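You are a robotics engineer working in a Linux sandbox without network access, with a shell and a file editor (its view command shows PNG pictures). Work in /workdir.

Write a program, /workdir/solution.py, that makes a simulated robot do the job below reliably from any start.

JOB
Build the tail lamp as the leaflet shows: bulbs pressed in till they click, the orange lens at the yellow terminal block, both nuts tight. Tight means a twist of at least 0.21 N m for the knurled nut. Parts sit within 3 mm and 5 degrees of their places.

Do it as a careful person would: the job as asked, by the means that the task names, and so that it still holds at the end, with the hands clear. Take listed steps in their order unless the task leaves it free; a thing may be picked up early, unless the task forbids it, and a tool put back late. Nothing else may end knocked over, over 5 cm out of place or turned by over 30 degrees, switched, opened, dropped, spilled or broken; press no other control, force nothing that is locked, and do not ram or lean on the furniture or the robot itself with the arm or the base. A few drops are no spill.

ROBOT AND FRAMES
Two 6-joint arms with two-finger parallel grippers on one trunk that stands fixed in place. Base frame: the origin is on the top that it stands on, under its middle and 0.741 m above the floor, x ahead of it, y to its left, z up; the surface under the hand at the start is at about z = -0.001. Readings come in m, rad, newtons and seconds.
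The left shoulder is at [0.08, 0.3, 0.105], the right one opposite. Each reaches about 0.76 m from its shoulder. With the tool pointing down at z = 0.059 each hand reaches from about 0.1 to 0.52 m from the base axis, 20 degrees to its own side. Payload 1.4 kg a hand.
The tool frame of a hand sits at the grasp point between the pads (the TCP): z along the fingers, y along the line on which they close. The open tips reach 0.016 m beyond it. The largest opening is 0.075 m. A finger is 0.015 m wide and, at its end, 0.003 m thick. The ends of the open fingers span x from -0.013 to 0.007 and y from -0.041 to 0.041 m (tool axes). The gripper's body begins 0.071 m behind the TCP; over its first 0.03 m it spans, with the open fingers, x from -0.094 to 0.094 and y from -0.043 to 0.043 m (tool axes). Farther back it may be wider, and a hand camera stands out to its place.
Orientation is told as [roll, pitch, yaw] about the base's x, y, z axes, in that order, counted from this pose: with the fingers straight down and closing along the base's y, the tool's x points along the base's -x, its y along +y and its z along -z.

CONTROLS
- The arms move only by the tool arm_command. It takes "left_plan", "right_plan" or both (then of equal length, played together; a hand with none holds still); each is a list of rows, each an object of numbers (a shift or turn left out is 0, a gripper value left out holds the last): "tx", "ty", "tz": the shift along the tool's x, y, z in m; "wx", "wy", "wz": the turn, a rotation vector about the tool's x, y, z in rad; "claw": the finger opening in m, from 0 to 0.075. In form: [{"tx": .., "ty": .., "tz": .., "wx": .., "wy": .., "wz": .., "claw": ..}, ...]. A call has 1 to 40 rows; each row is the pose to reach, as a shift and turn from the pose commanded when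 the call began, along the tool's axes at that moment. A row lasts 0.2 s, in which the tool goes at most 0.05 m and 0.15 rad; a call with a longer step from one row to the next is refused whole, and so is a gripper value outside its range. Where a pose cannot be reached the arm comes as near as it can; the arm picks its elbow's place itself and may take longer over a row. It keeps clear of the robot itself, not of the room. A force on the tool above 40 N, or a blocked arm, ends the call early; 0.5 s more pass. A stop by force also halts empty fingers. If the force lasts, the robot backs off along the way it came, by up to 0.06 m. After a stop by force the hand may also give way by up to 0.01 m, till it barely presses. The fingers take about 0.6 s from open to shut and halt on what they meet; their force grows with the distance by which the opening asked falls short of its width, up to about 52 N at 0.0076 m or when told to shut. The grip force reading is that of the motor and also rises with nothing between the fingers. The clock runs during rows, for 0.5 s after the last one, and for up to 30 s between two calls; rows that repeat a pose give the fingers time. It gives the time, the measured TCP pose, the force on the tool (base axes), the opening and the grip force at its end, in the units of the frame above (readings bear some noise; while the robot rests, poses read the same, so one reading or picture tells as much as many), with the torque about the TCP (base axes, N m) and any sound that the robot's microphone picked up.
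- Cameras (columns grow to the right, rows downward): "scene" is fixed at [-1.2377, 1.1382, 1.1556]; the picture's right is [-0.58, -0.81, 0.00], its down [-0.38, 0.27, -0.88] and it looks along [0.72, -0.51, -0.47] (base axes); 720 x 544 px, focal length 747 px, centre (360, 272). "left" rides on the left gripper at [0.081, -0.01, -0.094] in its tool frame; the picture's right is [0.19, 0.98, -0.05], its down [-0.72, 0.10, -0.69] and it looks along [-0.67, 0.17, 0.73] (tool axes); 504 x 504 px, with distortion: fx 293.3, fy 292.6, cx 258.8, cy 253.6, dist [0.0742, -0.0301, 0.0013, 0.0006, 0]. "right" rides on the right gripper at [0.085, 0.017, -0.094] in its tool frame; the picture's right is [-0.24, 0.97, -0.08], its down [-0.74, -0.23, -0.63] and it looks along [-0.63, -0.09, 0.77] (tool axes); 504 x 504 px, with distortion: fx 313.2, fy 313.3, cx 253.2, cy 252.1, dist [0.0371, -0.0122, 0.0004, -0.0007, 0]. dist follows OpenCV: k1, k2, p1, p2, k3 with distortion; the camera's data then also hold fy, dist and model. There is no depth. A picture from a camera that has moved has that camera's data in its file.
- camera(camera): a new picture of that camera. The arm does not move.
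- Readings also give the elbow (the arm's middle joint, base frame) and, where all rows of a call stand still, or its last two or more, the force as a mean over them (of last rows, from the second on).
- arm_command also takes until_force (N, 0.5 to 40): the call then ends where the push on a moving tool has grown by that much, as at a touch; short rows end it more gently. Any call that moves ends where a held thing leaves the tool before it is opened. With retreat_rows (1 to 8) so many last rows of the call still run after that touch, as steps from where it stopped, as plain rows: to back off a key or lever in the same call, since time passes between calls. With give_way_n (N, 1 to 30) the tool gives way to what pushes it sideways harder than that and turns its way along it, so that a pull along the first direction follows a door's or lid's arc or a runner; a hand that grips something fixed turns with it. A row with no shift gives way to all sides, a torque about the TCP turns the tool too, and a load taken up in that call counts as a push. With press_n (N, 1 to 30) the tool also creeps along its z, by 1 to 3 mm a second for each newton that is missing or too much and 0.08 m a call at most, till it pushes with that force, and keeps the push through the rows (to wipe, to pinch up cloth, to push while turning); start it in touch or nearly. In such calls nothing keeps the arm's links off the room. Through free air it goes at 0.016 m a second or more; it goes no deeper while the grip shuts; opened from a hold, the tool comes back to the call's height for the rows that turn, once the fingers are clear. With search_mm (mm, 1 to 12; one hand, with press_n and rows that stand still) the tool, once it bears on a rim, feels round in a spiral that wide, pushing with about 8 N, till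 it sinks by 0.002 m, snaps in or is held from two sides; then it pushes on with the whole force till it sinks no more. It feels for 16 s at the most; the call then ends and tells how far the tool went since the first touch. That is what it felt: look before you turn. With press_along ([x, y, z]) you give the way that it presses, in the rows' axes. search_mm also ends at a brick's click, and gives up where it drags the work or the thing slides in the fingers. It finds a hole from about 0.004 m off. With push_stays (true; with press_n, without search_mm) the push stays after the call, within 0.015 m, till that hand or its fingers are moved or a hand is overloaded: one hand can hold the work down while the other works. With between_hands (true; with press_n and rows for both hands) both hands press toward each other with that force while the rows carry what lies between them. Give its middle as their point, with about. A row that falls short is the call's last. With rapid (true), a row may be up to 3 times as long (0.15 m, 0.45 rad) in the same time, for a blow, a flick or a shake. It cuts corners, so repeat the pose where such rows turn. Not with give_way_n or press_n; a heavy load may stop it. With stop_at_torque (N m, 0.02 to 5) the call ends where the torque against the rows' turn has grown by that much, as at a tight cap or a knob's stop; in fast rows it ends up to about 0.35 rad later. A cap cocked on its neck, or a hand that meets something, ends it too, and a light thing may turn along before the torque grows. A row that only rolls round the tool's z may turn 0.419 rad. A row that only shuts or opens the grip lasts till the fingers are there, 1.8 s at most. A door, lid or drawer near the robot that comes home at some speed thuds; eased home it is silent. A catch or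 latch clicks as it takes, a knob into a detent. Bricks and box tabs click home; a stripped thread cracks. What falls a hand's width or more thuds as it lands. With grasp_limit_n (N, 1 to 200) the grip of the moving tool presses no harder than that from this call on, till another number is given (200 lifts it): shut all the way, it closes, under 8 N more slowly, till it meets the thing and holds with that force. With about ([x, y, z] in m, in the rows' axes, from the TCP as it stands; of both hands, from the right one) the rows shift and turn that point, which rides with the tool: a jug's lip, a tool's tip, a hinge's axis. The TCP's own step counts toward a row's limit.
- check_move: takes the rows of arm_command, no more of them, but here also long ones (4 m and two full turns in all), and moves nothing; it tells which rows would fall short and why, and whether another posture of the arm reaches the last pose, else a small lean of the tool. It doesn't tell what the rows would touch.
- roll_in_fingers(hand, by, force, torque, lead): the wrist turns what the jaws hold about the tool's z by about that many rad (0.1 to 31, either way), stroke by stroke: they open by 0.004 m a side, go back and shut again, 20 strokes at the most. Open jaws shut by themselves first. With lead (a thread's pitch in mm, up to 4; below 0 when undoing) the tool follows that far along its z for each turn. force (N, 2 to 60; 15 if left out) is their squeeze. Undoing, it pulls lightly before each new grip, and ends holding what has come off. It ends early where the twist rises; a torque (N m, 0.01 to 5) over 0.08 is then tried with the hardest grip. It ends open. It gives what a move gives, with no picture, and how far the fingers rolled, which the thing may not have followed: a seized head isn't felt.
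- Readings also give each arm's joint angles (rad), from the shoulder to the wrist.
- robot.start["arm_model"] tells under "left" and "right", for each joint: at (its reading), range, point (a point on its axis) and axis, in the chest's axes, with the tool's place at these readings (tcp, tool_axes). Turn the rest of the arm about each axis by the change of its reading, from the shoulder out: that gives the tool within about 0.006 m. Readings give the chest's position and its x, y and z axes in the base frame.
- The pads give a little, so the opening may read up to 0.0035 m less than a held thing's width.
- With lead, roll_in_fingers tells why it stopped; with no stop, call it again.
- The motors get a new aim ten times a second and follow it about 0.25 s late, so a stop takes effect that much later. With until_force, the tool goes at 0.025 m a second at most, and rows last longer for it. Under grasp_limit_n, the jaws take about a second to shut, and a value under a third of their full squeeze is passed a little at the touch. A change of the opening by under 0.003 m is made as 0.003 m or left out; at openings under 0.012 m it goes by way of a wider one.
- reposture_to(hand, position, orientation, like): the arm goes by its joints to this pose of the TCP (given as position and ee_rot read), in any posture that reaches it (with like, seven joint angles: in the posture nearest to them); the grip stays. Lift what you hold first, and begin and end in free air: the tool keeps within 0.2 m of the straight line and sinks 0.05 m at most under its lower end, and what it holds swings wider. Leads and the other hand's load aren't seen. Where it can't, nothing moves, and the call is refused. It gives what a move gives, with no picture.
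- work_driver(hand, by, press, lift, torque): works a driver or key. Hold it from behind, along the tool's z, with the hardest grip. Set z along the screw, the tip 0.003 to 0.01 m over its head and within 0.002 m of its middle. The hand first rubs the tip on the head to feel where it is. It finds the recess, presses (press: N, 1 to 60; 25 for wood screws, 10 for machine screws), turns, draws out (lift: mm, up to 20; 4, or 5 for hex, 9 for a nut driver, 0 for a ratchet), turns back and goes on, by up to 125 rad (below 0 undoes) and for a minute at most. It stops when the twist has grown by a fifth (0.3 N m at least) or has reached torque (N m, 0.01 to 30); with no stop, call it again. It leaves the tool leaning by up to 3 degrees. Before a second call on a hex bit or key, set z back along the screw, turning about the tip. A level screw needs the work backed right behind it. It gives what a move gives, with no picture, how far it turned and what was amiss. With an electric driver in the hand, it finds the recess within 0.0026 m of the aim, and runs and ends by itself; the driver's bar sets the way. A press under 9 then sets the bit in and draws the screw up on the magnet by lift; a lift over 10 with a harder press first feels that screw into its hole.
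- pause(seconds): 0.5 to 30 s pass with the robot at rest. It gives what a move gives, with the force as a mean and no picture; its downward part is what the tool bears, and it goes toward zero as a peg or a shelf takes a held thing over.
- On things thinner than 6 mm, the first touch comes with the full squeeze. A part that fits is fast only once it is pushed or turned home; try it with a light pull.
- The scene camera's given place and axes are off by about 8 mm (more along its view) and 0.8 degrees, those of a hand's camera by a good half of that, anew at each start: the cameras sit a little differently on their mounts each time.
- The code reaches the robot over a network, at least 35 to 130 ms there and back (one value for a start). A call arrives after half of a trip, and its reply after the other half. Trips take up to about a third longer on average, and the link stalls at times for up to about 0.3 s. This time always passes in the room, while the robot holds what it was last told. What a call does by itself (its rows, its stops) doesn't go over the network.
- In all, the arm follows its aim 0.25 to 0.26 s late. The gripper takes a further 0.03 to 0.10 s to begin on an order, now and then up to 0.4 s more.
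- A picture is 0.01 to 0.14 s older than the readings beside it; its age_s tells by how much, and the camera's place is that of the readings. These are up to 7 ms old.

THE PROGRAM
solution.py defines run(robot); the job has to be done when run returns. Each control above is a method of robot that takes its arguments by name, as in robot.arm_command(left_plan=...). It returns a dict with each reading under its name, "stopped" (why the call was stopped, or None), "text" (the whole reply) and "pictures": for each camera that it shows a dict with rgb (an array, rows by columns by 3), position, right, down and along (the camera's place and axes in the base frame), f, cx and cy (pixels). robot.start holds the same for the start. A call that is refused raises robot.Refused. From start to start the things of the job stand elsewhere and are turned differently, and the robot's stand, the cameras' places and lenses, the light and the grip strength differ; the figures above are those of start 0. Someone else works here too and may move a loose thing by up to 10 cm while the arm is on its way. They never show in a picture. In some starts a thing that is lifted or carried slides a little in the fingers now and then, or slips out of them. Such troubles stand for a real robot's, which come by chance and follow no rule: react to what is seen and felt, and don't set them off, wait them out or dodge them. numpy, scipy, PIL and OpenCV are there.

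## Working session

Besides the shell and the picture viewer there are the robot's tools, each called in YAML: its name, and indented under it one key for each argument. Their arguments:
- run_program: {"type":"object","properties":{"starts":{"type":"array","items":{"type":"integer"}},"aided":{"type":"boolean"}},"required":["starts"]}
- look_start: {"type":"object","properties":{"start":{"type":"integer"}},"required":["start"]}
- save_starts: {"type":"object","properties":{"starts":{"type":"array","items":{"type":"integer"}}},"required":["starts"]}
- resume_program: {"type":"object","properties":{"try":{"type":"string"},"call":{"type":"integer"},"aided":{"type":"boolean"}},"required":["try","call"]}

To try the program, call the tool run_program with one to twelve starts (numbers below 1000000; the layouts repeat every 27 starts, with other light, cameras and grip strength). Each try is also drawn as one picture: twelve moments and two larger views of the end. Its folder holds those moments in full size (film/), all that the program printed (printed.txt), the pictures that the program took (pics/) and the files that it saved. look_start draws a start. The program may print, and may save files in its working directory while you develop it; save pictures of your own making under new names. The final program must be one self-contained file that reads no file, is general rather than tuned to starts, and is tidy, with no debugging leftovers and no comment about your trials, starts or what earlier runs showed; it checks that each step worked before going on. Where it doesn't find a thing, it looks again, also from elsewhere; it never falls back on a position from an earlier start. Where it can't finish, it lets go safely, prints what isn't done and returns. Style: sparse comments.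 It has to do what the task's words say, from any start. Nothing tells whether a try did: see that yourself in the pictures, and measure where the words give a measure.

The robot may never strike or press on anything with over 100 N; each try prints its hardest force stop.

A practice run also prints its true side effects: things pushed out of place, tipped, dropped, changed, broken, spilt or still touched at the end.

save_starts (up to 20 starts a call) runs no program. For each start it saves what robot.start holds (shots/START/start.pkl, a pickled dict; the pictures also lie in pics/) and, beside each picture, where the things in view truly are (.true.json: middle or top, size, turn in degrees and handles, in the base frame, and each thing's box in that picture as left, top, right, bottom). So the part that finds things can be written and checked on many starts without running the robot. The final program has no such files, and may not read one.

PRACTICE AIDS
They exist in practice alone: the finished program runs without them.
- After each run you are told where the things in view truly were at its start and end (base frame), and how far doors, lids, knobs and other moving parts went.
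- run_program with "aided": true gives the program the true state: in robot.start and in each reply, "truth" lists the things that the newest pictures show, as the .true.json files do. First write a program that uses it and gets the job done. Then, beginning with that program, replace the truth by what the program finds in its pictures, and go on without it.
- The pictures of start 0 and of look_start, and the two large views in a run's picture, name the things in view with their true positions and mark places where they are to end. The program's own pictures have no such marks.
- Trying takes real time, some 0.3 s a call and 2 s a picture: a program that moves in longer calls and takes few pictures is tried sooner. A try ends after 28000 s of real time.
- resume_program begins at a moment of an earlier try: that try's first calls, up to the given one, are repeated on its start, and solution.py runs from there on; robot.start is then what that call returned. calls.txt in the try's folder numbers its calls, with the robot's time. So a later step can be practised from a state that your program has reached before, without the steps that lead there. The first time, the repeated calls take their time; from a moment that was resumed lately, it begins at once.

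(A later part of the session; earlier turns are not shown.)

View /workdir/v/a.jpg

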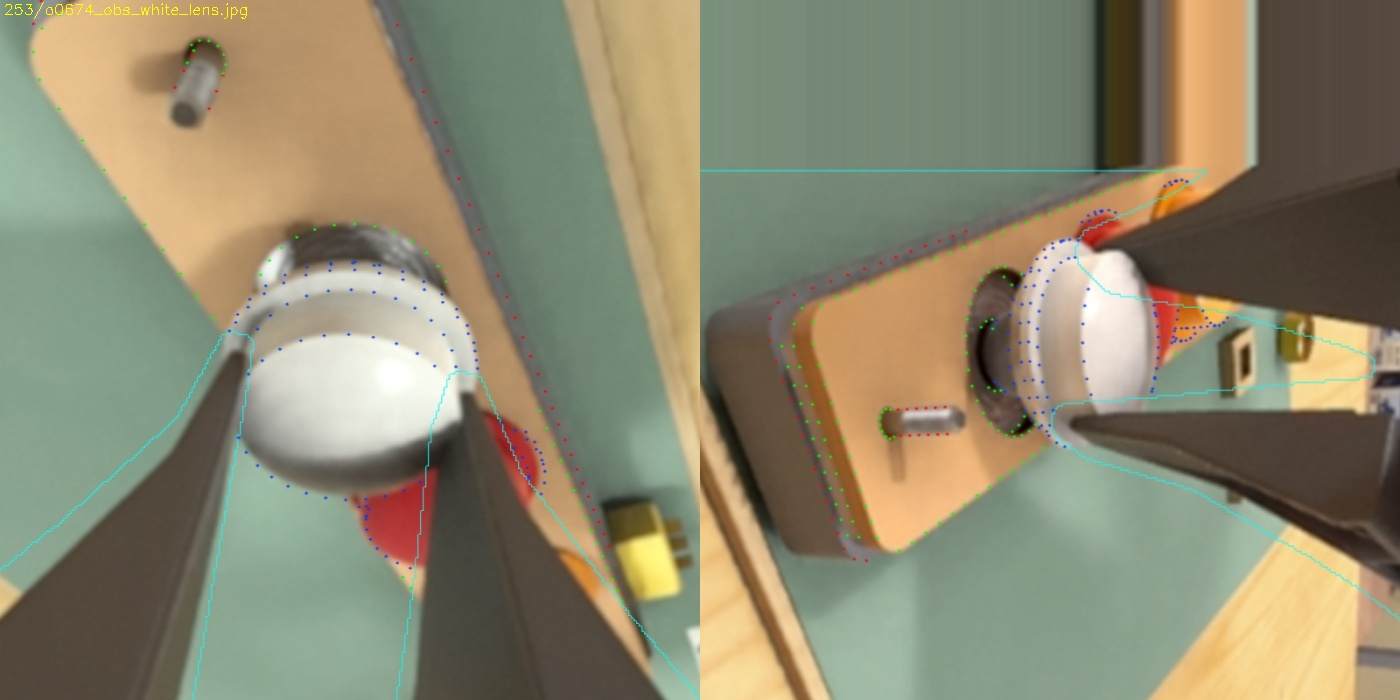

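```bash
cd /workdir; ./build.sh; python3 lint.py x; cat src/a_geom.py src/b_shapes.py
```

```text
"""Builds the tail lamp: reflector, bulbs, gasket, lenses, bezel, nuts.

The arms first calibrate themselves against the housing. From then on every part is located by
fitting its outline to the hand cameras' pictures: where it lies, in the hand, and in its seat.
"""
import itertools
from contextlib import suppress

import cv2
import numpy as np
from numpy.linalg import inv, norm
from scipy.linalg import block_diag
from scipy.optimize import least_squares
from scipy.spatial.transform import Rotation

cv2.setNumThreads(1)
RNG = np.random.default_rng(0)
MM = 0.001
X, Y, Z = np.eye(3)
FINGERS_DOWN = np.diag([-1.0, 1.0, -1.0])


class Setback(Exception):
    """A step went wrong in a way that another attempt may mend."""


class Lost(Setback):
    """A part is not where, or not as, it was thought to be."""

    def __init__(self, thing, how):
        super().__init__(f'the {thing.name} {how}')
        self.thing = thing


# ---------------------------------------------------------------- geometry

def turn(v):
    return Rotation.from_rotvec(v).as_matrix()


def about(axis, angle):
    return turn(np.multiply.outer(angle, axis))


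def turn_of(R):
    return Rotation.from_matrix(R[..., :3, :3]).as_rotvec()


def unit(v):
    return v / (norm(v, axis=-1, keepdims=True) + 1e-12)


def between(a, b):
    return np.arccos(np.clip((unit(a) * unit(b)).sum(-1), -1, 1))


def swing(a, b):
    """The shortest turn that takes direction a to direction b."""
    return turn(unit(np.cross(a, b + 1e-7 * (X + Y))) * np.asarray(between(a, b))[..., None])


def pose(p=np.zeros(3), R=np.eye(3)):
    p = np.asarray(p, float)
    T = np.zeros(np.broadcast_shapes(p.shape[:-1], R.shape[:-2]) + (4, 4))
    T[..., :3, :3], T[..., :3, 3], T[..., 3, 3] = R, p, 1
    return T


def put(T, P):
    P = np.asarray(P, float)
    if P.ndim == 1:
        return T[..., :3, :3] @ P + T[..., :3, 3]
    return P @ np.swapaxes(T[..., :3, :3], -1, -2) + T[..., None, :3, 3]


def twist(x, pivot):
    """The motion that shifts the pivot by x[:3] and turns about it by x[3:]."""
    R = turn(x[..., 3:])
    return pose(pivot + x[..., :3] - R @ pivot, R)


def twist_of(T, pivot):
    return np.concatenate([put(T, pivot) - pivot, turn_of(T)], -1)


def shifted(T, d):
    return pose(d) @ T


def line(A, B, step=0.01):
    """Poses on the straight way from A to B, without A."""
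    x = twist_of(B @ inv(A), A[:3, 3])
    n = int(max(norm(x[:3]), 0.2 * norm(x[3:])) / step) + 1
    return twist(np.outer(np.arange(1, n + 1) / n, x), A[:3, 3]) @ A


def grid(*axes):
    return np.stack(np.meshgrid(*axes, indexing='ij'), -1).reshape(-1, len(axes))


def ring(r, z, n=8):
    a = np.arange(n) * 2 * np.pi / n
    return np.c_[r * np.cos(a), r * np.sin(a), np.full(n, z)]


def to_segment(P, a, b):
    u = np.clip(((P - a) * (b - a)).sum(-1) / ((b - a) ** 2).sum(-1), 0, 1)
    return norm(P - a - u[..., None] * (b - a), axis=-1)


# ---------------------------------------------------------------- shapes, in mm at nominal size

def circle(centre, r):
    a = np.linspace(0, 2 * np.pi, int(10 + 1.1 * r), endpoint=False)
    N = np.c_[np.cos(a), np.sin(a), 0 * a]
    return np.asarray(centre) + r * N, N


def along_rim(N):
    return N[:, [1, 0, 2]] * [-1, 1, 0]


def stroke(a, b, n):
    a, b = np.array(a, float), np.array(b, float)
    return a + np.outer((np.arange(n) + 0.5) / n, b - a), np.tile(unit(b - a), (n, 1))


def joined(pieces):
    return tuple(np.concatenate(column) for column in zip(*pieces))


def span(start, step, low, high):
    step = np.where(np.abs(step) < 1e-9, 1e-9, step)
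    a, b = (low - start) / step, (high - start) / step
    return np.minimum(a, b), np.maximum(a, b)


def chord(start, step, r):
    a, b = (step ** 2).sum(-1) + 1e-12, step @ start
    root = np.sqrt(np.maximum(b * b - a * (start @ start - r * r), 0))
    return (-b - root) / a, (-b + root) / a


def overlap(*spans):
    """Where rays from the eye (0) to their points (1) are inside all of the spans."""
    low, high = np.max([s[0] for s in spans], 0), np.min([s[1] for s in spans], 0)
    return np.maximum(low, 0), np.minimum(high, 1)


def outside(a, b):
    return np.hypot(np.maximum(a, 0), np.maximum(b, 0)) + np.minimum(np.maximum(a, b), 0)


class Drum:
    def __init__(self, r, z0, z1, x=0.0, rims=(0, 1), bore=0.0):
        self.r, self.z, self.c, self.rims, self.bore = r, (z0, z1), np.array([x, 0.0]), rims, bore

    def edges(self, eye):
        d = eye[:2] - self.c
        half = np.arccos(min(1, self.r / (norm(d) + 1e-9)))
        pieces = []
        for a in np.arctan2(d[1], d[0]) + np.array([-half, half]):
            x, y = self.c + self.r * np.array([np.cos(a), np.sin(a)])
            count = int((self.z[1] - self.z[0]) * norm(d) / norm(eye - [*self.c, self.z[0]]) / 2) if half else 0
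            pieces.append(stroke((x, y, self.z[0]), (x, y, self.z[1]), count))
        for end in self.rims:
            for r in filter(None, (self.r, self.bore)):
                P, N = circle([*self.c, self.z[end]], r)
                pieces.append((P, along_rim(N)))
        return joined(pieces)

    def hides(self, eye, P):
        d = P - eye
        low, high = overlap(chord(eye[:2] - self.c, d[:, :2], self.r - 0.2),
                            span(eye[2], d[:, 2], self.z[0] + 0.2, self.z[1] - 0.2))
        return low < high

    def distance(self, P):
        return outside(norm(P[..., :2] - self.c, axis=-1) - self.r,
                       np.maximum(self.z[0] - P[..., 2], P[..., 2] - self.z[1]))


class Ball:
    """A sphere or the cap of one above a floor; with some fullness its outline is that of a barrel."""

    def __init__(self, r, z, floor=-np.inf, fullness=0.0):
        self.r, self.c, self.floor, self.fullness = r, z * Z, floor, fullness

    def edges(self, eye):
        e = eye - self.c
        k = min(self.r / norm(e), 0.99)
        R, N = swing(Z, e), circle(0 * Z, 2 * self.r)[1]
        n = (N * np.sqrt(1 - k * k) + k * Z) @ R.T
        parts = np.c_[norm(n[:, :2], axis=1), np.abs(n[:, 2])] + 1e-9
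        power = 2 - self.fullness
        gain = (parts / norm(parts, power, axis=1, keepdims=True)) ** (power - 1) / parts
        P = self.c + self.r * n * gain[:, [0, 0, 1]]
        keep = P[:, 2] > self.floor
        return P[keep], (along_rim(N) @ R.T)[keep]

    def hides(self, eye, P):
        d = P - eye
        low, high = overlap(chord(eye - self.c, d, self.r - 0.2), span(eye[2], d[:, 2], self.floor + 0.2, 1e9))
        return low < high

    def distance(self, P):
        return np.maximum(norm(P - self.c, axis=-1) - self.r, self.floor - P[..., 2])


class Slab:
    """A flat block with rounded corners and holes along its middle line. Lips are holes that show no wall."""

    def __init__(self, a, b, z0, z1, corner=0.5, at=(0, 0), holes=(), lips=(), rims=(0, 1), step=7.0):
        self.half, self.z, self.corner, self.c = np.array([a, b]), (z0, z1), corner, np.array(at, float)
        self.holes, self.lips, self.rims = holes, lips, rims
        pieces = []
        for sign in (1, -1):
            for p, q in (((a - corner, b, 0), (corner - a, b, 0)), ((a, corner - b, 0), (a, b - corner, 0))):
                length = norm(np.subtract(p, q))
                P, T = stroke(sign * np.array(p), sign * np.array(q), int(length / step + min(length / 8, 4)) + 1)
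                pieces.append((P, -along_rim(T)))
        if corner > 4:
            N = circle(0 * Z, 2)[1] @ about(Z, np.pi / 12)
            pieces.append((np.sign(N) * [a - corner, b - corner, 0] + corner * N, N))
        for x, r in (*holes, *lips):
            P, N = circle(x * X, r)
            pieces.append((P, -N))
        P, self.N = joined(pieces)
        self.wall = (z1 - z0) * (np.arange(len(P), 0, -1) > sum(len(circle(Z, r)[0]) for _, r in lips))
        self.P = P + [*at, 0]

    def edges(self, eye):
        ray = eye - self.P - self.z[1] * Z
        wall_px = 290 * self.wall * (ray * self.N).sum(1) / (ray ** 2).sum(1)
        pieces = [(self.P[:0], self.N[:0])]
        for end in self.rims:
            facing = (eye[2] > self.z[end]) == bool(end)
            keep = (wall_px > 1.8) | (facing & (wall_px < 0.9))
            pieces.append((self.P[keep] + self.z[end] * Z, along_rim(self.N[keep])))
        return joined(pieces)

    def hides(self, eye, P):
        d = P - eye
        inner = self.half - 0.3 * self.corner - 0.2
        low, high = overlap(*(span(eye[i] - self.c[i], d[:, i], -inner[i], inner[i]) for i in (0, 1)),
                            span(eye[2], d[:, 2], self.z[0] + 0.1, self.z[1] - 0.1))
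        hidden = low < high
        ends = eye[:2] - self.c + np.stack([low, high])[..., None] * d[:, :2]
        for x, r in self.holes:
            hidden &= (norm(ends - [x, 0], axis=-1) > r + 0.2).any(0)
        for x, r in self.lips:
            hidden &= norm(ends[0] - [x, 0], axis=-1) > r + 0.2
        return hidden

    def distance(self, P):
        q = np.abs(P[..., :2] - self.c) - self.half + self.corner
        return outside(outside(q[..., 0], q[..., 1]) - self.corner,
                       np.maximum(self.z[0] - P[..., 2], P[..., 2] - self.z[1]))


SOCKETS, STUDS = (-56.0, 0.0, 56.0), (-112.0, 112.0)
DECK, STUD_TOP, BOARD = 25.0, 55.0, 8.0
GLASS, GLASS_R = 25.7, 11.0
LEAFLET_LEAN = np.radians(60)
BLOCK = np.array([-82.5, -38.0, 20.0])
STUD_HOLES = [(x, 3.25) for x in STUDS]
SHAPES = {
    'housing': [Slab(131, 30, 0, DECK, 8.4, holes=[(x, 7.45) for x in SOCKETS], rims=(1,))]
               + [Drum(2.85, DECK, STUD_TOP - 1.5, x, rims=()) for x in STUDS],
    'block': [Slab(16.5, 8, 3, BLOCK[2], at=BLOCK[:2], rims=()), Slab(13, 3, 9, 12, at=(BLOCK[0], -49), rims=())],
    'board': [Slab(204.3, 124.3, 0, 0.3, rims=(1,), step=9), Slab(210, 130, -BOARD, 0, rims=())],
    'holders': [Slab(13.5, 13.5, 0, 9, at=(-110, y), rims=()) for y in (-55, 0, 55)],
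    'leaflet': [Slab(a, b, -3, 0, at=(0, y), rims=(1,), step=20)
                for a, b, y in ((210, 151, 151), (67.5, 132, 142), (204, 44, 142))],
    'reflector': [Slab(128, 28, 0, 4, 8.5, holes=STUD_HOLES + [(x, 9) for x in SOCKETS])],
    'gasket': [Slab(128, 28, 0, 6, 8.5, holes=STUD_HOLES + [(x, 21) for x in SOCKETS])],
    'bezel': [Slab(128, 28, 0, 5, 8.5, holes=STUD_HOLES, lips=[(x, r) for x in SOCKETS for r in (21.7, 24.2)])],
    'lens': [Drum(20.3, 0, 6.5, rims=(0,)), Drum(24.5, 6.5, 9), Drum(20.5, 9, 22), Ball(38, -10, 22)],
    'bulb': [Drum(7, 0, 16, rims=(0,)), Ball(GLASS_R, GLASS, fullness=0.2)],
    'glass': [Ball(GLASS_R, 0)],
    'nut': [Drum(8, 0, 5.5, rims=(0,), bore=2.8), Drum(13, 5.5, 16, bore=2.8)],
}
MIDDLE_AND_REACH = {'housing': (20, 140), 'block': (20, 115), 'board': (0, 250), 'holders': (0, 145),
                    'leaflet': (0, 380), 'reflector': (2, 132), 'gasket': (3, 132), 'bezel': (2, 132),
                    'lens': (14, 27), 'bulb': (GLASS, 27), 'glass': (0, 12), 'nut': (10, 16)}
PLATES = ('reflector', 'gasket', 'bezel')
LOAD_BALLS = {'lens': np.array([(x, y, 12, 14) for x in (-9, 9) for y in (-9, 9)]), 'nut': np.array([(0, 0, 8, 15)]),
              'bulb': np.array([(0, 0, GLASS, GLASS_R), (0, 0, 6, 9)]),
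              **dict.fromkeys(PLATES, grid(range(-120, 121, 20), (-22, 0, 22), (3,), (7,)))}
RESTS = {'bulb': (80,), 'nut': (90, 48, 180), 'lens': (107, 57, 180)}  # degrees of tilt once fallen, the side first
WEIGHT = {'reflector': 1.6, 'bezel': 0.7, 'gasket': 0.2}  # N


class Thing:
    def __init__(self, kind, T, k, name=None):
        self.kind, self.k, self.name, self.shape = kind, k, name or kind, SHAPES[kind]
        self.carrier, self.relative, self.seat = None, T, None

    @property
    def T(self):
        return self.carrier.T @ self.relative if self.carrier else self.relative

    @T.setter
    def T(self, T):
        self.relative = inv(self.carrier.T) @ T if self.carrier else T

    def ride(self, carrier):
        """From now on the thing moves with the carrier, or by itself if that is None."""
        self.carrier, self.T = carrier, self.T
        return self

    def at(self, P):
        return put(self.T, np.asarray(P) * self.k)

    def local(self, P):
        return (P - self.T[:3, 3]) @ self.T[:3, :3] / self.k

    @property
    def pivot(self):
        return self.at(MIDDLE_AND_REACH[self.kind][0] * Z)

    @property
    def reach(self):
        return MIDDLE_AND_REACH[self.kind][1] * self.k

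    @property
    def axis(self):
        return self.T[:3, 2]

    @property
    def fallen(self):
        return self.kind in RESTS and self.axis[2] < 0.75 and self.pivot[2] < 0.15

    def tipped(self, tilt):
        """The pose over a spot of ground that the thing touches when it leans by so many degrees."""
        R, P = about(Y, np.radians(tilt)), joined([part.edges(1000 * Y) for part in self.shape])[0]
        aside, lowest = R[..., 0, 2] * MIDDLE_AND_REACH[self.kind][0], (R[..., 2, :] @ P.T).min(-1)
        return pose(-self.k * np.stack([aside, 0 * aside, lowest], -1), R)

    def hides(self, eye, P):
        eye, P = self.local(eye), self.local(P)
        return np.any([part.hides(eye, P) for part in self.shape], 0)

    def edges(self, eye):
        P, tangent = joined([part.edges(self.local(eye)) for part in self.shape])
        P = self.at(P)
        seen = ~self.hides(eye, P)
        return P[seen], tangent[seen] @ self.T[:3, :3].T

    def distance(self, P):
        P = self.local(P)
        return self.k * np.min([part.distance(P) for part in self.shape], 0)


# The hand, in mm in the tool's frame; a finger's y counts outward from its pad.
TIP, PAD = 0.016, 0.0115 * Z
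FINGER_SECTIONS = [(16.5, -5, 3), (-6, -23, 6.5), (-30, -50, 17), (-44, -76, 24), (-51, -93, 29), (-63, -93, 29)]
FINGER_BALLS = np.array(
    [(x, 1.5, 14.5, 1.6) for x in (5.5, 1.5, -3)] + [(x, 2, 9, 2.2) for x in (5, -1, -7)]
    + [(x, 2.5, 2, 2.7) for x in (4.5, -4, -12.5)] + [(x, 3, -7, 3.5) for x in (4, -8, -20)]
    + [(x, 5.5, -19, 6) for x in (2, -13, -28)] + [(x, 9, -35, 10) for x in (-2, -23, -44)]
    + [(x, y, -56, 8) for x in (0, -30, -60, -86) for y in (6, 21)])
BODY_BALLS = np.array([(x, y, -75, 13) for x in (-4, -40, -76) for y in (-31, 0, 31)]
                      + [(-44, 0, z, 33) for z in (-105, -135, -170)] + [(10, 0, -121, 12), (45, 0, -116, 14)])


def hand_balls(gap):
    fingers = [(FINGER_BALLS * MM + [0, gap / 2, 0, 0]) * [1, side, 1, 1] for side in (1, -1)]
    return np.vstack(fingers + [BODY_BALLS * MM])


def hand_hulls(gap):
    rings = [grid((7.3, x), (0, y), (z,)) * MM + gap / 2 * Y for z, x, y in FINGER_SECTIONS]
    hulls = [np.vstack(pair) * [1, side, 1] for pair in zip(rings, rings[1:]) for side in (1, -1)]
    return hulls + [grid((11, -90), (-48, 48), (-60, -87)) * MM]
```

```bash
cd /workdir; cat src/d_vision.py src/f_survey.py
```

```text
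# ---------------------------------------------------------------- pictures

def greenness(rgb):
    return np.log((rgb[..., 1] + 10) / (rgb[..., 0] + 10))


def looks(tint, rgb):
    r, g, b = np.moveaxis(rgb, -1, 0)
    value = rgb.max(-1)
    saturation, warmth = 1 - (rgb.min(-1) + 1) / (value + 1), (g - b) / np.maximum(r - b, 1)
    return {'white': (saturation < 0.3) & (value > 80),
            'red': (r == value) & (saturation > 0.45) & (warmth < 0.22),
            'orange': (saturation > 0.45) & (warmth > 0.25) & (warmth < 0.9),
            'brass': (saturation > 0.3) & (warmth > 0.3) & (warmth < 1.4),
            'cork': (saturation > 0.3) & (warmth > 0.2) & (warmth < 0.9) & (value > 75),
            'black': (saturation < 0.3) | (value < 75)}[tint]


class View:
    """One picture with its camera. T takes camera coordinates to the base frame."""
    BINS = 8

    def __init__(self, picture):
        self.rgb = np.ascontiguousarray(picture['rgb'])
        self.focal = np.array([picture['f'], picture.get('fy', picture['f'])])
        self.centre = np.array([picture['cx'], picture['cy']]) - 0.5
        self.distortion = [float(v) for v in picture.get('dist', np.zeros(5))]
        axes = np.column_stack([picture['right'], picture['down'], picture['along']])
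        self.T = pose(picture['position'], Rotation.from_matrix(axes).as_matrix())
        self.image = cv2.GaussianBlur(self.rgb.astype(np.float32), (0, 0), 0.7)
        self.free = np.zeros(self.rgb.shape[:2], np.uint8)
        self.free[3:-3, 3:-3] = 1
        self.maps, self.distances = {}, None

    @property
    def eye(self):
        return self.T[:3, 3]

    pivot = eye

    def lens(self, C):
        depth = np.maximum(C[..., 2], 1e-3)
        x, y = C[..., 0] / depth, C[..., 1] / depth
        k1, k2, p1, p2, k3 = self.distortion
        r = np.minimum(x * x + y * y, 2.2)
        gain = 1 + r * (k1 + r * (k2 + r * k3)) + 2 * np.clip(p1 * y + p2 * x, -0.01, 0.01)
        return np.stack([x * gain + p2 * r, y * gain + p1 * r], -1) * self.focal + self.centre

    def project(self, P):
        return self.lens((P - self.eye) @ self.T[:3, :3])

    def cells(self, uv):
        rows, columns = self.free.shape
        return np.clip(uv[..., 1] + 0.5, 0, rows - 1).astype(int), np.clip(uv[..., 0] + 0.5, 0, columns - 1).astype(int)

    def sees(self, P):
        return (self.free[self.cells(self.project(P))] > 0) & ((P - self.eye) @ self.T[:3, 2] > 0.02)

    def colours(self, uv):
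        uv = uv.astype(np.float32)
        flat = uv.reshape(-1, uv.shape[-2], 2)
        return cv2.remap(self.image, flat, None, cv2.INTER_LINEAR, borderMode=cv2.BORDER_REPLICATE).reshape(
            uv.shape[:-1] + (3,))

    def blank(self, P, margin):
        """Leaves out what the convex hull of the points covers."""
        P = P[(P - self.eye) @ self.T[:3, 2] > 0.02]
        if len(P) > 2:
            hull = cv2.convexHull(np.clip(self.project(P), -3000, 3000).round().astype(np.int32))
            cv2.fillConvexPoly(self.free, hull, 0)
            cv2.polylines(self.free, [hull], True, 0, 2 * margin)

    def edge_distances(self):
        if self.distances is None:
            root = 16 * np.sqrt(cv2.GaussianBlur(self.image, (0, 0), 0.7) + 8)
            gx, gy = (cv2.Sobel(root, cv2.CV_32F, *order, scale=0.125) for order in ((1, 0), (0, 1)))
            xx, yy, xy = (cv2.transform(a * b, np.ones((1, 3))) for a, b in ((gx, gx), (gy, gy), (gx, gy)))
            normal, strength = 0.5 * np.arctan2(2 * xy, xx - yy), np.sqrt(xx + yy)
            floor = max(2.0, 3.0 * float(np.percentile(strength[::4, ::4], 30)))
            parts = [(20 * strength * f(normal)).astype(np.int16) for f in (np.cos, np.sin)]
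            found = cv2.Canny(*parts, 20 * floor, 34 * floor, L2gradient=True) > 0
            slot = np.floor(normal / np.pi * self.BINS).astype(int) % self.BINS
            self.distances = np.array([np.minimum(8 * cv2.distanceTransform(
                np.uint8(~(found & ((slot == b) | (slot == (b - 1) % self.BINS)))), cv2.DIST_L2, 3), 255)
                for b in range(self.BINS)], np.uint8)
        return self.distances

    def edge_map(self, blur):
        """For each edge direction: how near an edge is, less what chance would give round about."""
        if blur not in self.maps:
            table = (120 * np.exp(-0.5 * (np.arange(256) / 8 / blur) ** 2)).astype(np.uint8)
            size = int(16 + 10 * blur)
            near = [cv2.LUT(d, table) for d in self.edge_distances()]
            self.maps[blur] = np.array([m.view(np.int8) - cv2.blur(m, (size, size)).view(np.int8) for m in near])
        return self.maps[blur]

    def normals(self, P, tangent):
        uv = self.project(P)
        t = unit(self.project(P + 2e-4 * tangent) - uv)
        return uv, np.stack([-t[..., 1], t[..., 0]], -1)

    def evidence(self, uv, normal, blur):
        slot = np.round(np.arctan2(normal[..., 1], normal[..., 0]) / np.pi * self.BINS).astype(int) % self.BINS
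        cells = self.cells(uv)
        return self.edge_map(blur)[(slot, *cells)] * self.free[cells] / 120

    def match(self, P, tangent, reach, green_inside=False):
        """The likeliest picture edge across each model point: its place, normal and weight."""
        uv, normal = self.normals(P, tangent)
        steps = np.arange(-reach - 1, reach + 1.01, 0.5)
        across = uv[:, None] + normal[:, None] * steps[:, None]
        sideways = normal[:, None, ::-1] * [1, -1]
        profile = sum(self.colours(across + k * sideways) for k in (-1, 0, 1)) / 3
        slope = norm(profile[:, 2:] - profile[:, :-2], axis=2)
        slope *= 8 / np.sqrt(profile.mean((1, 2)) + 8)[:, None]
        inner = slope[:, 1:-1]
        merit = np.sqrt(inner) * np.exp(-0.8 * (steps[2:-2] / reach) ** 2)
        merit *= (inner >= slope[:, :-2]) & (inner > slope[:, 2:]) & (inner > 2)
        if green_inside:
            green = greenness(profile)
            merit *= green[:, :-4] - green[:, 4:] > 0.08
        best, rows = merit.argmax(1), np.arange(len(P))
        a, b, c = (slope[rows, best + i] for i in range(3))
        found = merit[rows, best] > 0
        shift = np.where(found, steps[best + 2] + 0.25 * (a - c) / np.minimum(a - 2 * b + c, -1e-6), 0)
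        return uv + normal * shift[:, None], normal, found * np.minimum(b / 6, 1)


def unhidden(view, P, things):
    keep = np.ones(len(P), bool)
    if len(P):
        middle = P.mean(0)
        spread = norm(P - middle, axis=1).max()
        for thing in things:
            if to_segment(thing.pivot, view.eye, middle) < thing.reach + spread:
                keep &= ~thing.hides(view.eye, P)
    return keep


def outline(thing, view, scene):
    """The edge points that the view shows, except where they graze something in front."""
    P, tangent = thing.edges(view.eye)
    keep = view.sees(P)
    P, tangent = P[keep], tangent[keep]
    aside = np.cross(tangent, P - view.eye)
    aside = 0.008 * aside + 0.002 * unit(aside)
    others = [other for other in scene if other is not thing and other.T[2, 3] > thing.T[2, 3] - 0.002]
    keep = unhidden(view, np.vstack([P + aside, P - aside]), others).reshape(2, -1).all(0)
    keep &= unhidden(view, P, [other for other in scene if other is not thing])
    return P[keep], tangent[keep]


def agreement(thing, views, scene):
    """The visible points of the thing's outline, and how far the pictures bear out each."""
    pieces = [(np.zeros((0, 3)), np.zeros(0))]
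    for view in views:
        P, tangent = outline(thing, view, scene)
        if len(P):
            target, normal, weight = view.match(P, tangent, 2, thing.kind == 'board')
            near = np.abs(((view.project(P) - target) * normal).sum(1)) < 0.9
            if thing.kind == 'bulb':
                local = thing.local(P)
                within = view.cells(view.project(thing.at(local * [0.65, 0.65, 0.7] + 2 * Z)))
                near &= looks('brass', view.image[within]) | (local[:, 2] > 16)
            pieces.append((P, np.minimum(1.5 * weight, 1) * near))
    return joined(pieces)


def support(thing, views, scene):
    """The share of the thing's visible outline that the pictures bear out, and its number of points."""
    good = agreement(thing, views, scene)[1]
    return good.sum() / (len(good) + 4), len(good)


def joint_support(things, views, scene):
    shares, counts = np.array([support(thing, views, scene) for thing in things]).T
    return shares @ counts / (counts.sum() + 10), counts.sum()


def tint_share(tint, P, views, scene):
    """For each point: the share of the views showing it in which it has that tint, and their number."""
    votes = counts = np.zeros(len(P))
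    for view in views:
        shown = view.sees(P)
        shown[shown] = unhidden(view, P[shown], scene)
        votes, counts = votes + shown * looks(tint, view.image[view.cells(view.project(P))]), counts + shown
    return votes / np.maximum(counts, 1), counts


def spread(shift, rise, tilt, yaw):
    return np.diag([shift, shift, rise, tilt, tilt, yaw]) ** 2 + 1e-12 * np.eye(6)


def fit(things, views, scene, doubts, reaches=(5, 3, 2, 1.5), noise=0.7):
    """Moves the things and cameras named in doubts, within their covariances, so that outlines meet edges.

    Returns the covariance that is left for each.
    """
    slots = {body: slice(6 * i, 6 * i + 6) for i, body in enumerate(doubts)}
    prior, moved = block_diag(*map(inv, doubts.values())), np.zeros(6 * len(slots))
    for stage, reach in enumerate(reaches):
        if stage % 2 == 0:
            outlines = [(thing, view, *outline(thing, view, scene)) for thing in things for view in views]
            outlines = [(thing, view, thing.local(P), T @ thing.T[:3, :3]) for thing, view, P, T in outlines if len(P)]
        matches = [view.match(thing.at(P), T @ thing.T[:3, :3].T, reach, thing.kind == 'board')
                   for thing, view, P, T in outlines]
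        for _ in range(3):
            A, b = prior.copy(), -prior @ moved
            for (thing, view, local, _), (target, normal, weight) in zip(outlines, matches):
                P = thing.at(local)
                values = ((view.project(P + 1e-5 * np.eye(4, 3)[:, None]) - target) * normal).sum(-1)
                miss, slope = values[3], (values[:3] - values[3]).T / 1e-5
                weight = weight / (1 + (miss / max(0.45, reach / 4)) ** 2) ** (1 + (reach <= 2)) / noise ** 2
                blocks = [(slots[body], sign * np.c_[slope, np.cross(P - body.pivot, slope)])
                          for body, sign in ((thing, 1), (thing.carrier, 1), (view, -1)) if body in slots]
                for rows, J in blocks:
                    b[rows] -= J.T @ (weight * miss)
                    for columns, K in blocks:
                        A[rows, columns] += J.T @ (weight[:, None] * K)
            step = np.linalg.solve(A, b)
            moved += step
            for body, slot in slots.items():
                body.T = twist(step[slot], body.pivot) @ body.T
    covariance = inv(A)
    return {body: covariance[slot, slot] for body, slot in slots.items()}


def rate(motions, outlines, blur):
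    """How well the outlines would meet picture edges after each of the motions."""
    total = np.zeros(len(motions))
    for view, P, tangent in outlines:
        thin = len(P) // 90 + 1
        P, tangent = P[::thin], tangent[::thin]
        for first in range(0, len(motions), 2000):
            M = motions[first:first + 2000]
            uv, normal = view.normals(put(M, P), tangent @ np.swapaxes(M[:, :3, :3], 1, 2))
            total[first:first + 2000] += thin * view.evidence(uv, normal, blur).sum(1)
    return total


def best_of(rated, count):
    return [entry for _, entry in sorted(rated, key=lambda pair: -pair[0])[:count]]


def peaks(places, scores, apart, count):
    order, chosen = np.argsort(-scores)[:4000], []
    while len(order) and len(chosen) < count:
        chosen.append(order[0])
        order = order[norm(places[order] - places[order[0]], axis=1) > apart]
    return chosen


def likely_motions(things, views, scene, doubt, pivot, draws=2500, count=5):
    """Random search for the common motions of the things that bring them onto picture edges."""
    outlines = []
    for view in views:
        P, tangent = joined([thing.edges(view.eye) for thing in things])
        uv = view.project(P)
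        keep = (np.abs(uv - view.centre) < view.centre + 40).all(1)
        keep &= unhidden(view, P, scene)
        if keep.any():
            outlines.append((view, P[keep], tangent[keep]))
    root = np.linalg.cholesky(doubt)
    x = RNG.normal(size=(draws, 6)) @ root.T
    marks = things[0].pivot + things[0].reach * np.vstack([np.eye(3), -np.eye(3)])
    places = views[0].project(put(twist(x, pivot), marks)).reshape(draws, -1)
    found = []
    for best in x[peaks(places, rate(twist(x, pivot), outlines, 4), 16, count)]:
        for size, blur in ((0.3, 4), (0.15, 4), (0.1, 1.5), (0.05, 1.5)):
            near = best + size * np.r_[np.zeros((1, 6)), RNG.normal(size=(120, 6))] @ root.T
            best = near[rate(twist(near, pivot), outlines, blur).argmax()]
        found.append(twist(best, pivot))
    return found


def best_fit(thing, starts, views, scene, doubt):
    """Fits the thing from each start, leaves it at the best result and returns its support."""
    results = []
    for thing.T in starts:
        fit([thing], views, scene, {thing: doubt})
        share, count = support(thing, views, scene)
        results.append(((share - 0.25) * count, share, thing.T))
    _, share, thing.T = max(results, key=lambda result: result[0])
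    return share


def orient_bulb(bulb, axes, views, scene):
    """With the glass where it is: the likeliest poses among those with these axes, by the look of the brass base."""
    scene, start, glass, results = [other for other in scene if other is not bulb], bulb.T, bulb.pivot, []
    for axis in axes:
        bulb.T = pose(glass - GLASS * bulb.k * axis, swing(start[:3, 2], axis) @ start[:3, :3])
        spots = bulb.at(grid((-3, 3), (-3, 3), (3, 7, 11)))
        shares, counts = tint_share('brass', spots, views, [Thing('glass', pose(glass), 1.15 * bulb.k)] + scene)
        edges = sum(view.evidence(*view.normals(*outline(bulb, view, scene)), 1.5).sum() for view in views)
        results.append(((shares @ counts + 2) / (counts.sum() + 4) * (edges + 1), bulb.T))
    bulb.T = start
    return best_of(results, 3)


def track(thing, views, scene, doubt, **search):
    others = [other for other in scene if other is not thing]
    motions = likely_motions([thing], views, others, doubt, thing.pivot, **search)
    return best_fit(thing, [thing.T] + [M @ thing.T for M in motions], views, scene, doubt)


def sweep(thing, places, views, scene, blur, tile=0.06):
    """How well the thing, turned as it is, would meet picture edges with its origin at each of the places."""
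    scores, counts, start = np.zeros(len(places)), np.zeros(len(places)), thing.T
    tiles = np.floor(places[:, :2] / tile) @ [1000, 1]
    for key in np.unique(tiles):
        members = np.flatnonzero(tiles == key)
        middle = places[members].mean(0)
        thing.T = pose(middle, start[:3, :3])
        for view in views:
            if not view.sees(places[members]).any() and thing.reach < tile:
                continue
            P, tangent = thing.edges(view.eye)
            thin = len(P) // (40 if thing.reach < 0.05 else 90) + 1
            P, normal = P[::thin], view.normals(P[::thin], tangent[::thin])[1]
            shown = members[unhidden(view, places[members] - middle + thing.pivot, scene)]
            uv = view.project(P + (places[shown] - middle)[:, None])
            scores[shown] += view.evidence(uv, normal, blur).sum(1) / len(P)
            counts[shown] += view.free[view.cells(uv)].mean(1)
    thing.T = start
    return scores / (counts + 0.7)


def scan(thing, places, turns, views, scene, blur, tile):
    """For each of the turns, the few places that suit the thing best, as pairs of score and pose."""
    start, guesses = thing.T, []
    for R in turns:
        thing.T = pose(R=R)
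        scores = sweep(thing, places, views, scene, blur, tile)
        guesses += [(scores[i], pose(places[i], R)) for i in peaks(places[:, :2], scores, 0.022, 5)]
    thing.T = start
    return guesses


# ---------------------------------------------------------------- finding the parts

def patches(z):
    return grid((-95, -84, -28, 28, 84, 95), (-19, 19), (z,))


MARKS = {**{f'{tint} lens': [(tint, ring(11, 27))] for tint in ('orange', 'red', 'white')},
         'nut': [('brass', ring(8, 16.3))], 'bulb': [('white', ring(8.5, 34))],
         'reflector': [], 'gasket': [('cork', patches(6.2))], 'bezel': [('black', patches(5))]}
LENSES = ('orange lens', 'red lens', 'white lens')
SMALL_PARTS = {**dict.fromkeys(LENSES, 1), 'bulb': 3, 'nut': 2}


def roughness(bulb, views, scene):
    """How much fine detail the pictures show where the bulb's plain glass should be."""
    disc, detail = np.vstack([ring(r, 0, 2 * r) for r in (2, 4, 6, 8)]) * bulb.k, [0]
    for view in (view for view in views if between(bulb.axis, view.eye - bulb.pivot) < 1.75):
        P = bulb.pivot + disc @ swing(Z, view.eye - bulb.pivot).T
        grey = view.colours(view.project(P)[:, None] + np.vstack([0 * Z, ring(1.5, 0, 4)])[:, :2]).mean(-1)
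        grey = grey[view.sees(P) & unhidden(view, P, [other for other in scene if other is not bulb])]
        detail += list(np.abs(grey[:, 0] - grey[:, 1:].mean(1)) / np.sqrt(grey[:, 0] + 8))
    return np.mean(detail)


def credit(thing, views, scene):
    """From 0 to 1, how well outline and colours bear the thing out."""
    P, good = agreement(thing, views, scene)
    share, count = good.sum() / (len(good) + 4), len(good)
    if thing.kind in PLATES:
        x, y, _ = thing.local(P).T
        features = [good[(np.digitize(x, (-90, -28, 28, 90)) == i) & (np.abs(y) < 27)] for i in range(5)]
        shares = [feature.mean() for feature in features if len(feature) > 7]
        share = (share + min(shares)) / 2 + 0.05 if len(shares) > 2 else 0
    if thing.kind == 'bulb':
        share *= np.clip(1.3 - 1.6 * roughness(thing, views, scene), 0, 1)
    for tint, P in MARKS[thing.name]:
        if thing.fallen and thing.kind != 'bulb':
            shares, counts = tint_share(tint, thing.pivot + ring(0.35, 0.6) * thing.reach, views, scene)
        else:
            shares, counts = tint_share(tint, thing.at(P), views, scene + [thing])
        share *= min(1, (shares @ counts + 1) / (counts.sum() + 1) / 0.6)
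    return share * min(1, count / 25)


class Survey:
    def __init__(self, cell):
        self.cell = cell

    def run(self, views):
        cell = self.cell
        self.find_block(views)
        self.find_leaflet([view for view in views if view.arm is cell.right])
        cell.add('holders', cell.board.T)
        self.find_plates(PLATES, cell.board.at([505, 10, 10]))
        cell.park(cell.right)
        views = [view for view in views if view.arm is cell.left]
        views += [self.glance(cell.left, cell.board.at([x, y, 10]))
                  for x, y in ((130, 80), (-30, 110), (-160, 110), (-190, -40))]
        for name, count in SMALL_PARTS.items():
            self.search(name, self.places(cell.board.at([0, 30, 0]), (0.2, 0.28)), views, count)
        cell.floor = cell.board.T[2, 3] + 0.04
        for name in MARKS:
            with suppress(Setback):
                self.gather(name, [])

    def find_plates(self, names, middle):
        cell, missing = self.cell, list(names)
        for azimuth, x, y in ((3.1, 0, 0), (-1.5, 0.04, 0), (1.5, -0.04, 0), (0, 0.08, 0.05), (3.1, 0, -0.08),
                              (-1.5, 0, 0.1), (3.1, 0.12, 0), (1.5, -0.08, 0)):
            view = self.glance(cell.right, middle + [x, y, 0], bearing(azimuth, 0.3), 0.3, 0.12)
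            missing = [name for name in missing if not self.search(name, self.places(middle, (0.18, 0.12)), [view])]
            if not missing:
                break

    def glance(self, arm, point, toward=Z, distance=0.23, size=0.06):
        cell = self.cell
        view = cell.look(arm, point + ring(size, 0, 6), toward, distance, loose=0.45)
        cell.anchor([view])
        return view

    def find_block(self, views):
        """Turns the housing's frame so that the terminal block is at its negative end."""
        housing, spots = self.cell.housing, BLOCK + grid((-10, 0, 10), (-4, 2), (0,))
        here, there = (tint_share('brass', housing.at(spots * [s, s, 1]), views, [housing])[0].mean() for s in (1, -1))
        if abs(here - there) < 0.2:
            raise Setback('the yellow terminal block was not found')
        if there > here:
            housing.T = housing.T @ pose(R=about(Z, np.pi))
        housing.seat = housing.T
        self.cell.add('block', housing.T).ride(housing).seat = np.eye(4)

    def find_leaflet(self, views):
        cell = self.cell
        leaflet, others = Thing('leaflet', np.eye(4), MM), [cell.housing]
        places = cell.board.at(grid(np.arange(0, 400, 4), np.arange(135, 300, 4), (2 - BOARD,)))
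        turns = about(Z, np.radians(range(-6, 7, 2))) @ cell.board.T[:3, :3] @ about(X, LEAFLET_LEAN)
        guesses = scan(leaflet, places, turns, views, others, 2.5, tile=0.2)
        if best_fit(leaflet, best_of(guesses, 4), views, others, spread(0.004, 0.002, 0.01, 0.02)) > 0.35:
            cell.leaflet.T = leaflet.T

    def places(self, middle, half, step=0.003):
        P = middle + grid(*(np.arange(-h, h, step) for h in half), (0,))
        P[:, 2] = self.cell.ground(P)
        return P

    def proposals(self, name, places, views):
        cell, kind = self.cell, name.split()[-1]
        probe = Thing('glass' if kind == 'bulb' else kind, np.eye(4), cell.k)
        tint, mark = ('white', 0 * Z) if kind == 'bulb' else (MARKS[name][0][0], MARKS[name][0][1][0] * cell.k)
        if kind == 'bulb':
            places = np.vstack([places + z * cell.k * Z for z in (GLASS_R, 18, GLASS)])
        for other in cell.things:
            places = places[other.distance(places + probe.pivot) > 0.003]
        shares, counts = tint_share(tint, places + mark, views, cell.things)
        places = places[shares >= 0.5]
        if not len(places):
            return []
        scores = sweep(probe, places, views, cell.things, 2.5)
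        count, foot = (12, GLASS * cell.k * Z) if kind == 'bulb' else (6, 0 * Z)
        return [pose(places[i] - foot) for i in peaks(places, scores, 0.014, count) if scores[i] > 0.08]

    def plate_proposals(self, name, places, views):
        """One view finds a plate on its rack; two find it wherever it has fallen."""
        cell = self.cell
        yaws, heights = (range(-90, 90, 3), (-4, 10, 26)) if len(views) > 1 else (range(-24, 25, 3), (10,))
        places = np.unique(np.round(places / 0.006) * [0.006, 0.006, 0], axis=0)
        places = np.vstack([places + cell.board.at(z * Z) * Z for z in heights])
        turns = about(Z, np.radians(yaws)) @ cell.board.T[:3, :3]
        scores, poses = map(np.array, zip(*scan(Thing(name, np.eye(4), cell.k), places, turns, views, [], 4, 0.15)))
        return poses[peaks(put(poses, np.outer([-0.1, 0.1], X))[..., :2].reshape(-1, 4), scores, 0.03, 5)]

    def examine(self, thing, views):
        """Fits a proposed thing to the views, in whichever way it lies."""
        scene, T = self.cell.things, thing.T
        if thing.kind in PLATES:
            if track(thing, views, scene, spread(0.003, 0.004, 0.04, 0.025), draws=600, count=2) < 0.7 and views[1:]:
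                track(thing, views, scene, spread(0.004, 0.01, 0.14, 0.025), draws=4000, count=3)
        elif thing.kind == 'bulb':
            glass = Thing('glass', pose(thing.pivot), thing.k)
            if best_fit(glass, [glass.T], views, scene, spread(0.003, 0.004, 0, 0)) < 0.35:
                return 0
            thing.T = shifted(glass.T, -GLASS * thing.k * Z)
            starts = orient_bulb(thing, self.stable_axes(glass.pivot), views, scene)
            best_fit(thing, starts, views, scene, spread(0.003, 0.004, 0.12, 0.12))
        elif 0.25 < best_fit(thing, [T], views, scene, spread(0.003, 0.004, 0.04, 0)) < 0.72:
            places = T[:3, 3] + grid(*[np.arange(-12, 13, 1.5)] * 2, np.arange(-6, 7, 2)) * MM
            leaning = scan(thing, places, turn(ring(0.24, 0)), views, [], 1.5, tile=1)
            starts = [thing.T] + best_of(leaning, 2) + self.falls(thing, views)
            best_fit(thing, starts, views, scene, spread(0.003, 0.004, 0.1, 0.1))
        return credit(thing, views, scene) * len(views) / (len(views) + 0.3)

    def falls(self, thing, views):
        """The likeliest poses in which the thing may lie fallen over near where it is; one view cannot tell."""
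        places, starts = self.places(thing.pivot, [thing.reach] * 2, 0.0015), []
        for tilt in RESTS[thing.kind] if len(views) > 1 else ():
            guesses = []
            for T in pose(R=about(Z, np.radians(range(0, 360, 15 if tilt < 180 else 360)))) @ thing.tipped(tilt):
                guesses += scan(thing, places + T[:3, 3], [T[:3, :3]], views, [], 1.5, tile=1)
            starts += best_of(guesses, 2)
        return starts

    def stable_axes(self, glass):
        """The axes that a bulb with its glass there can have: it stands upright unless the glass rests on something."""
        cell = self.cell
        room = min(glass[2] - cell.table, *(thing.distance(glass) for thing in cell.things))
        in_socket = norm(cell.housing.local(glass) - grid(SOCKETS, (0,), (43,)), axis=1).min() < 6
        high = glass[2] - cell.ground(glass[None])[0] > (GLASS - 4) * cell.k
        if in_socket or (high and room > (GLASS_R + 3.5) * cell.k):
            return [Z]
        axes = unit(np.vstack([ring(1, z, 20) for z in (0.7, 0.18, -0.18)]))
        ends = glass - GLASS * cell.k * axes
        return axes[ends[:, 2] > np.minimum(cell.ground(ends) + 0.002, glass[2])]

    def is_known(self, thing):
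        return any(other.kind == thing.kind and other.distance(thing.pivot) < 0.006 for other in self.cell.things)

    def search(self, name, places, views, wanted=1, guesses=()):
        """Adds up to so many things of that name that the views show at the places."""
        cell, found, taken = self.cell, [], []
        for T in [*guesses, *(self.plate_proposals if name in PLATES else self.proposals)(name, places, views)]:
            thing = Thing(name.split()[-1], T, cell.k, name)
            near = sorted((v for v in views if v.sees(T[:3, 3])), key=lambda v: norm(v.eye - T[:3, 3]))[:6]
            if near:
                merit = self.examine(thing, near)
                expected = any(norm((thing.T - guess)[:3, 3]) < 0.004 for guess in guesses)
                found.append((merit + 0.06 * expected, thing))
        for merit, thing in sorted(found, key=lambda entry: -entry[0]):
            if len(taken) < wanted and merit > 0.55 and not self.is_known(thing):
                taken.append(thing)
                cell.things.append(thing)
                cell.racks.setdefault(name, thing.T)
        return taken

    def gather(self, name, guesses):
        """All parts of that name; those whose place is not known are looked for."""
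        known = [thing for thing in self.cell.things if thing.name == name]
        for _ in range(len(known), SMALL_PARTS.get(name, 1)):
            known += self.hunt(name, guesses)
        return known

    def hunt(self, name, guesses):
        """Looks for a missing part, first where it was seen last, then all over the table."""
        cell = self.cell
        guesses = [cell.last_seen.get(name, cell.board.T), *guesses]
        last = guesses[0][:3, 3]
        spots = cell.board.at(grid((-280, -120, 40, 200, 360, 520), (-210, -70, 90), (0,)))
        spots = spots[norm(spots[:, None] - [cell.left.base, 0 * Z, cell.right.base], axis=2).min(1) > 0.14]
        for spot in [np.r_[last[:2], spots[0, 2]], *sorted(spots, key=lambda spot: norm(spot - last))]:
            arm = cell.left if spot[1] > -0.03 else cell.right
            cell.park(arm.other)
            azimuth = np.arctan2(*(arm.base - spot)[1::-1]) + RNG.uniform(-0.5, 0.5)
            views = [self.glance(arm, spot, bearing(azimuth + side, 0.4), 0.25) for side in (-1, 1)]
            found = self.search(name, self.places(spot, (0.16, 0.16)), views, 1, guesses)
            if found:
                break
        return found
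```

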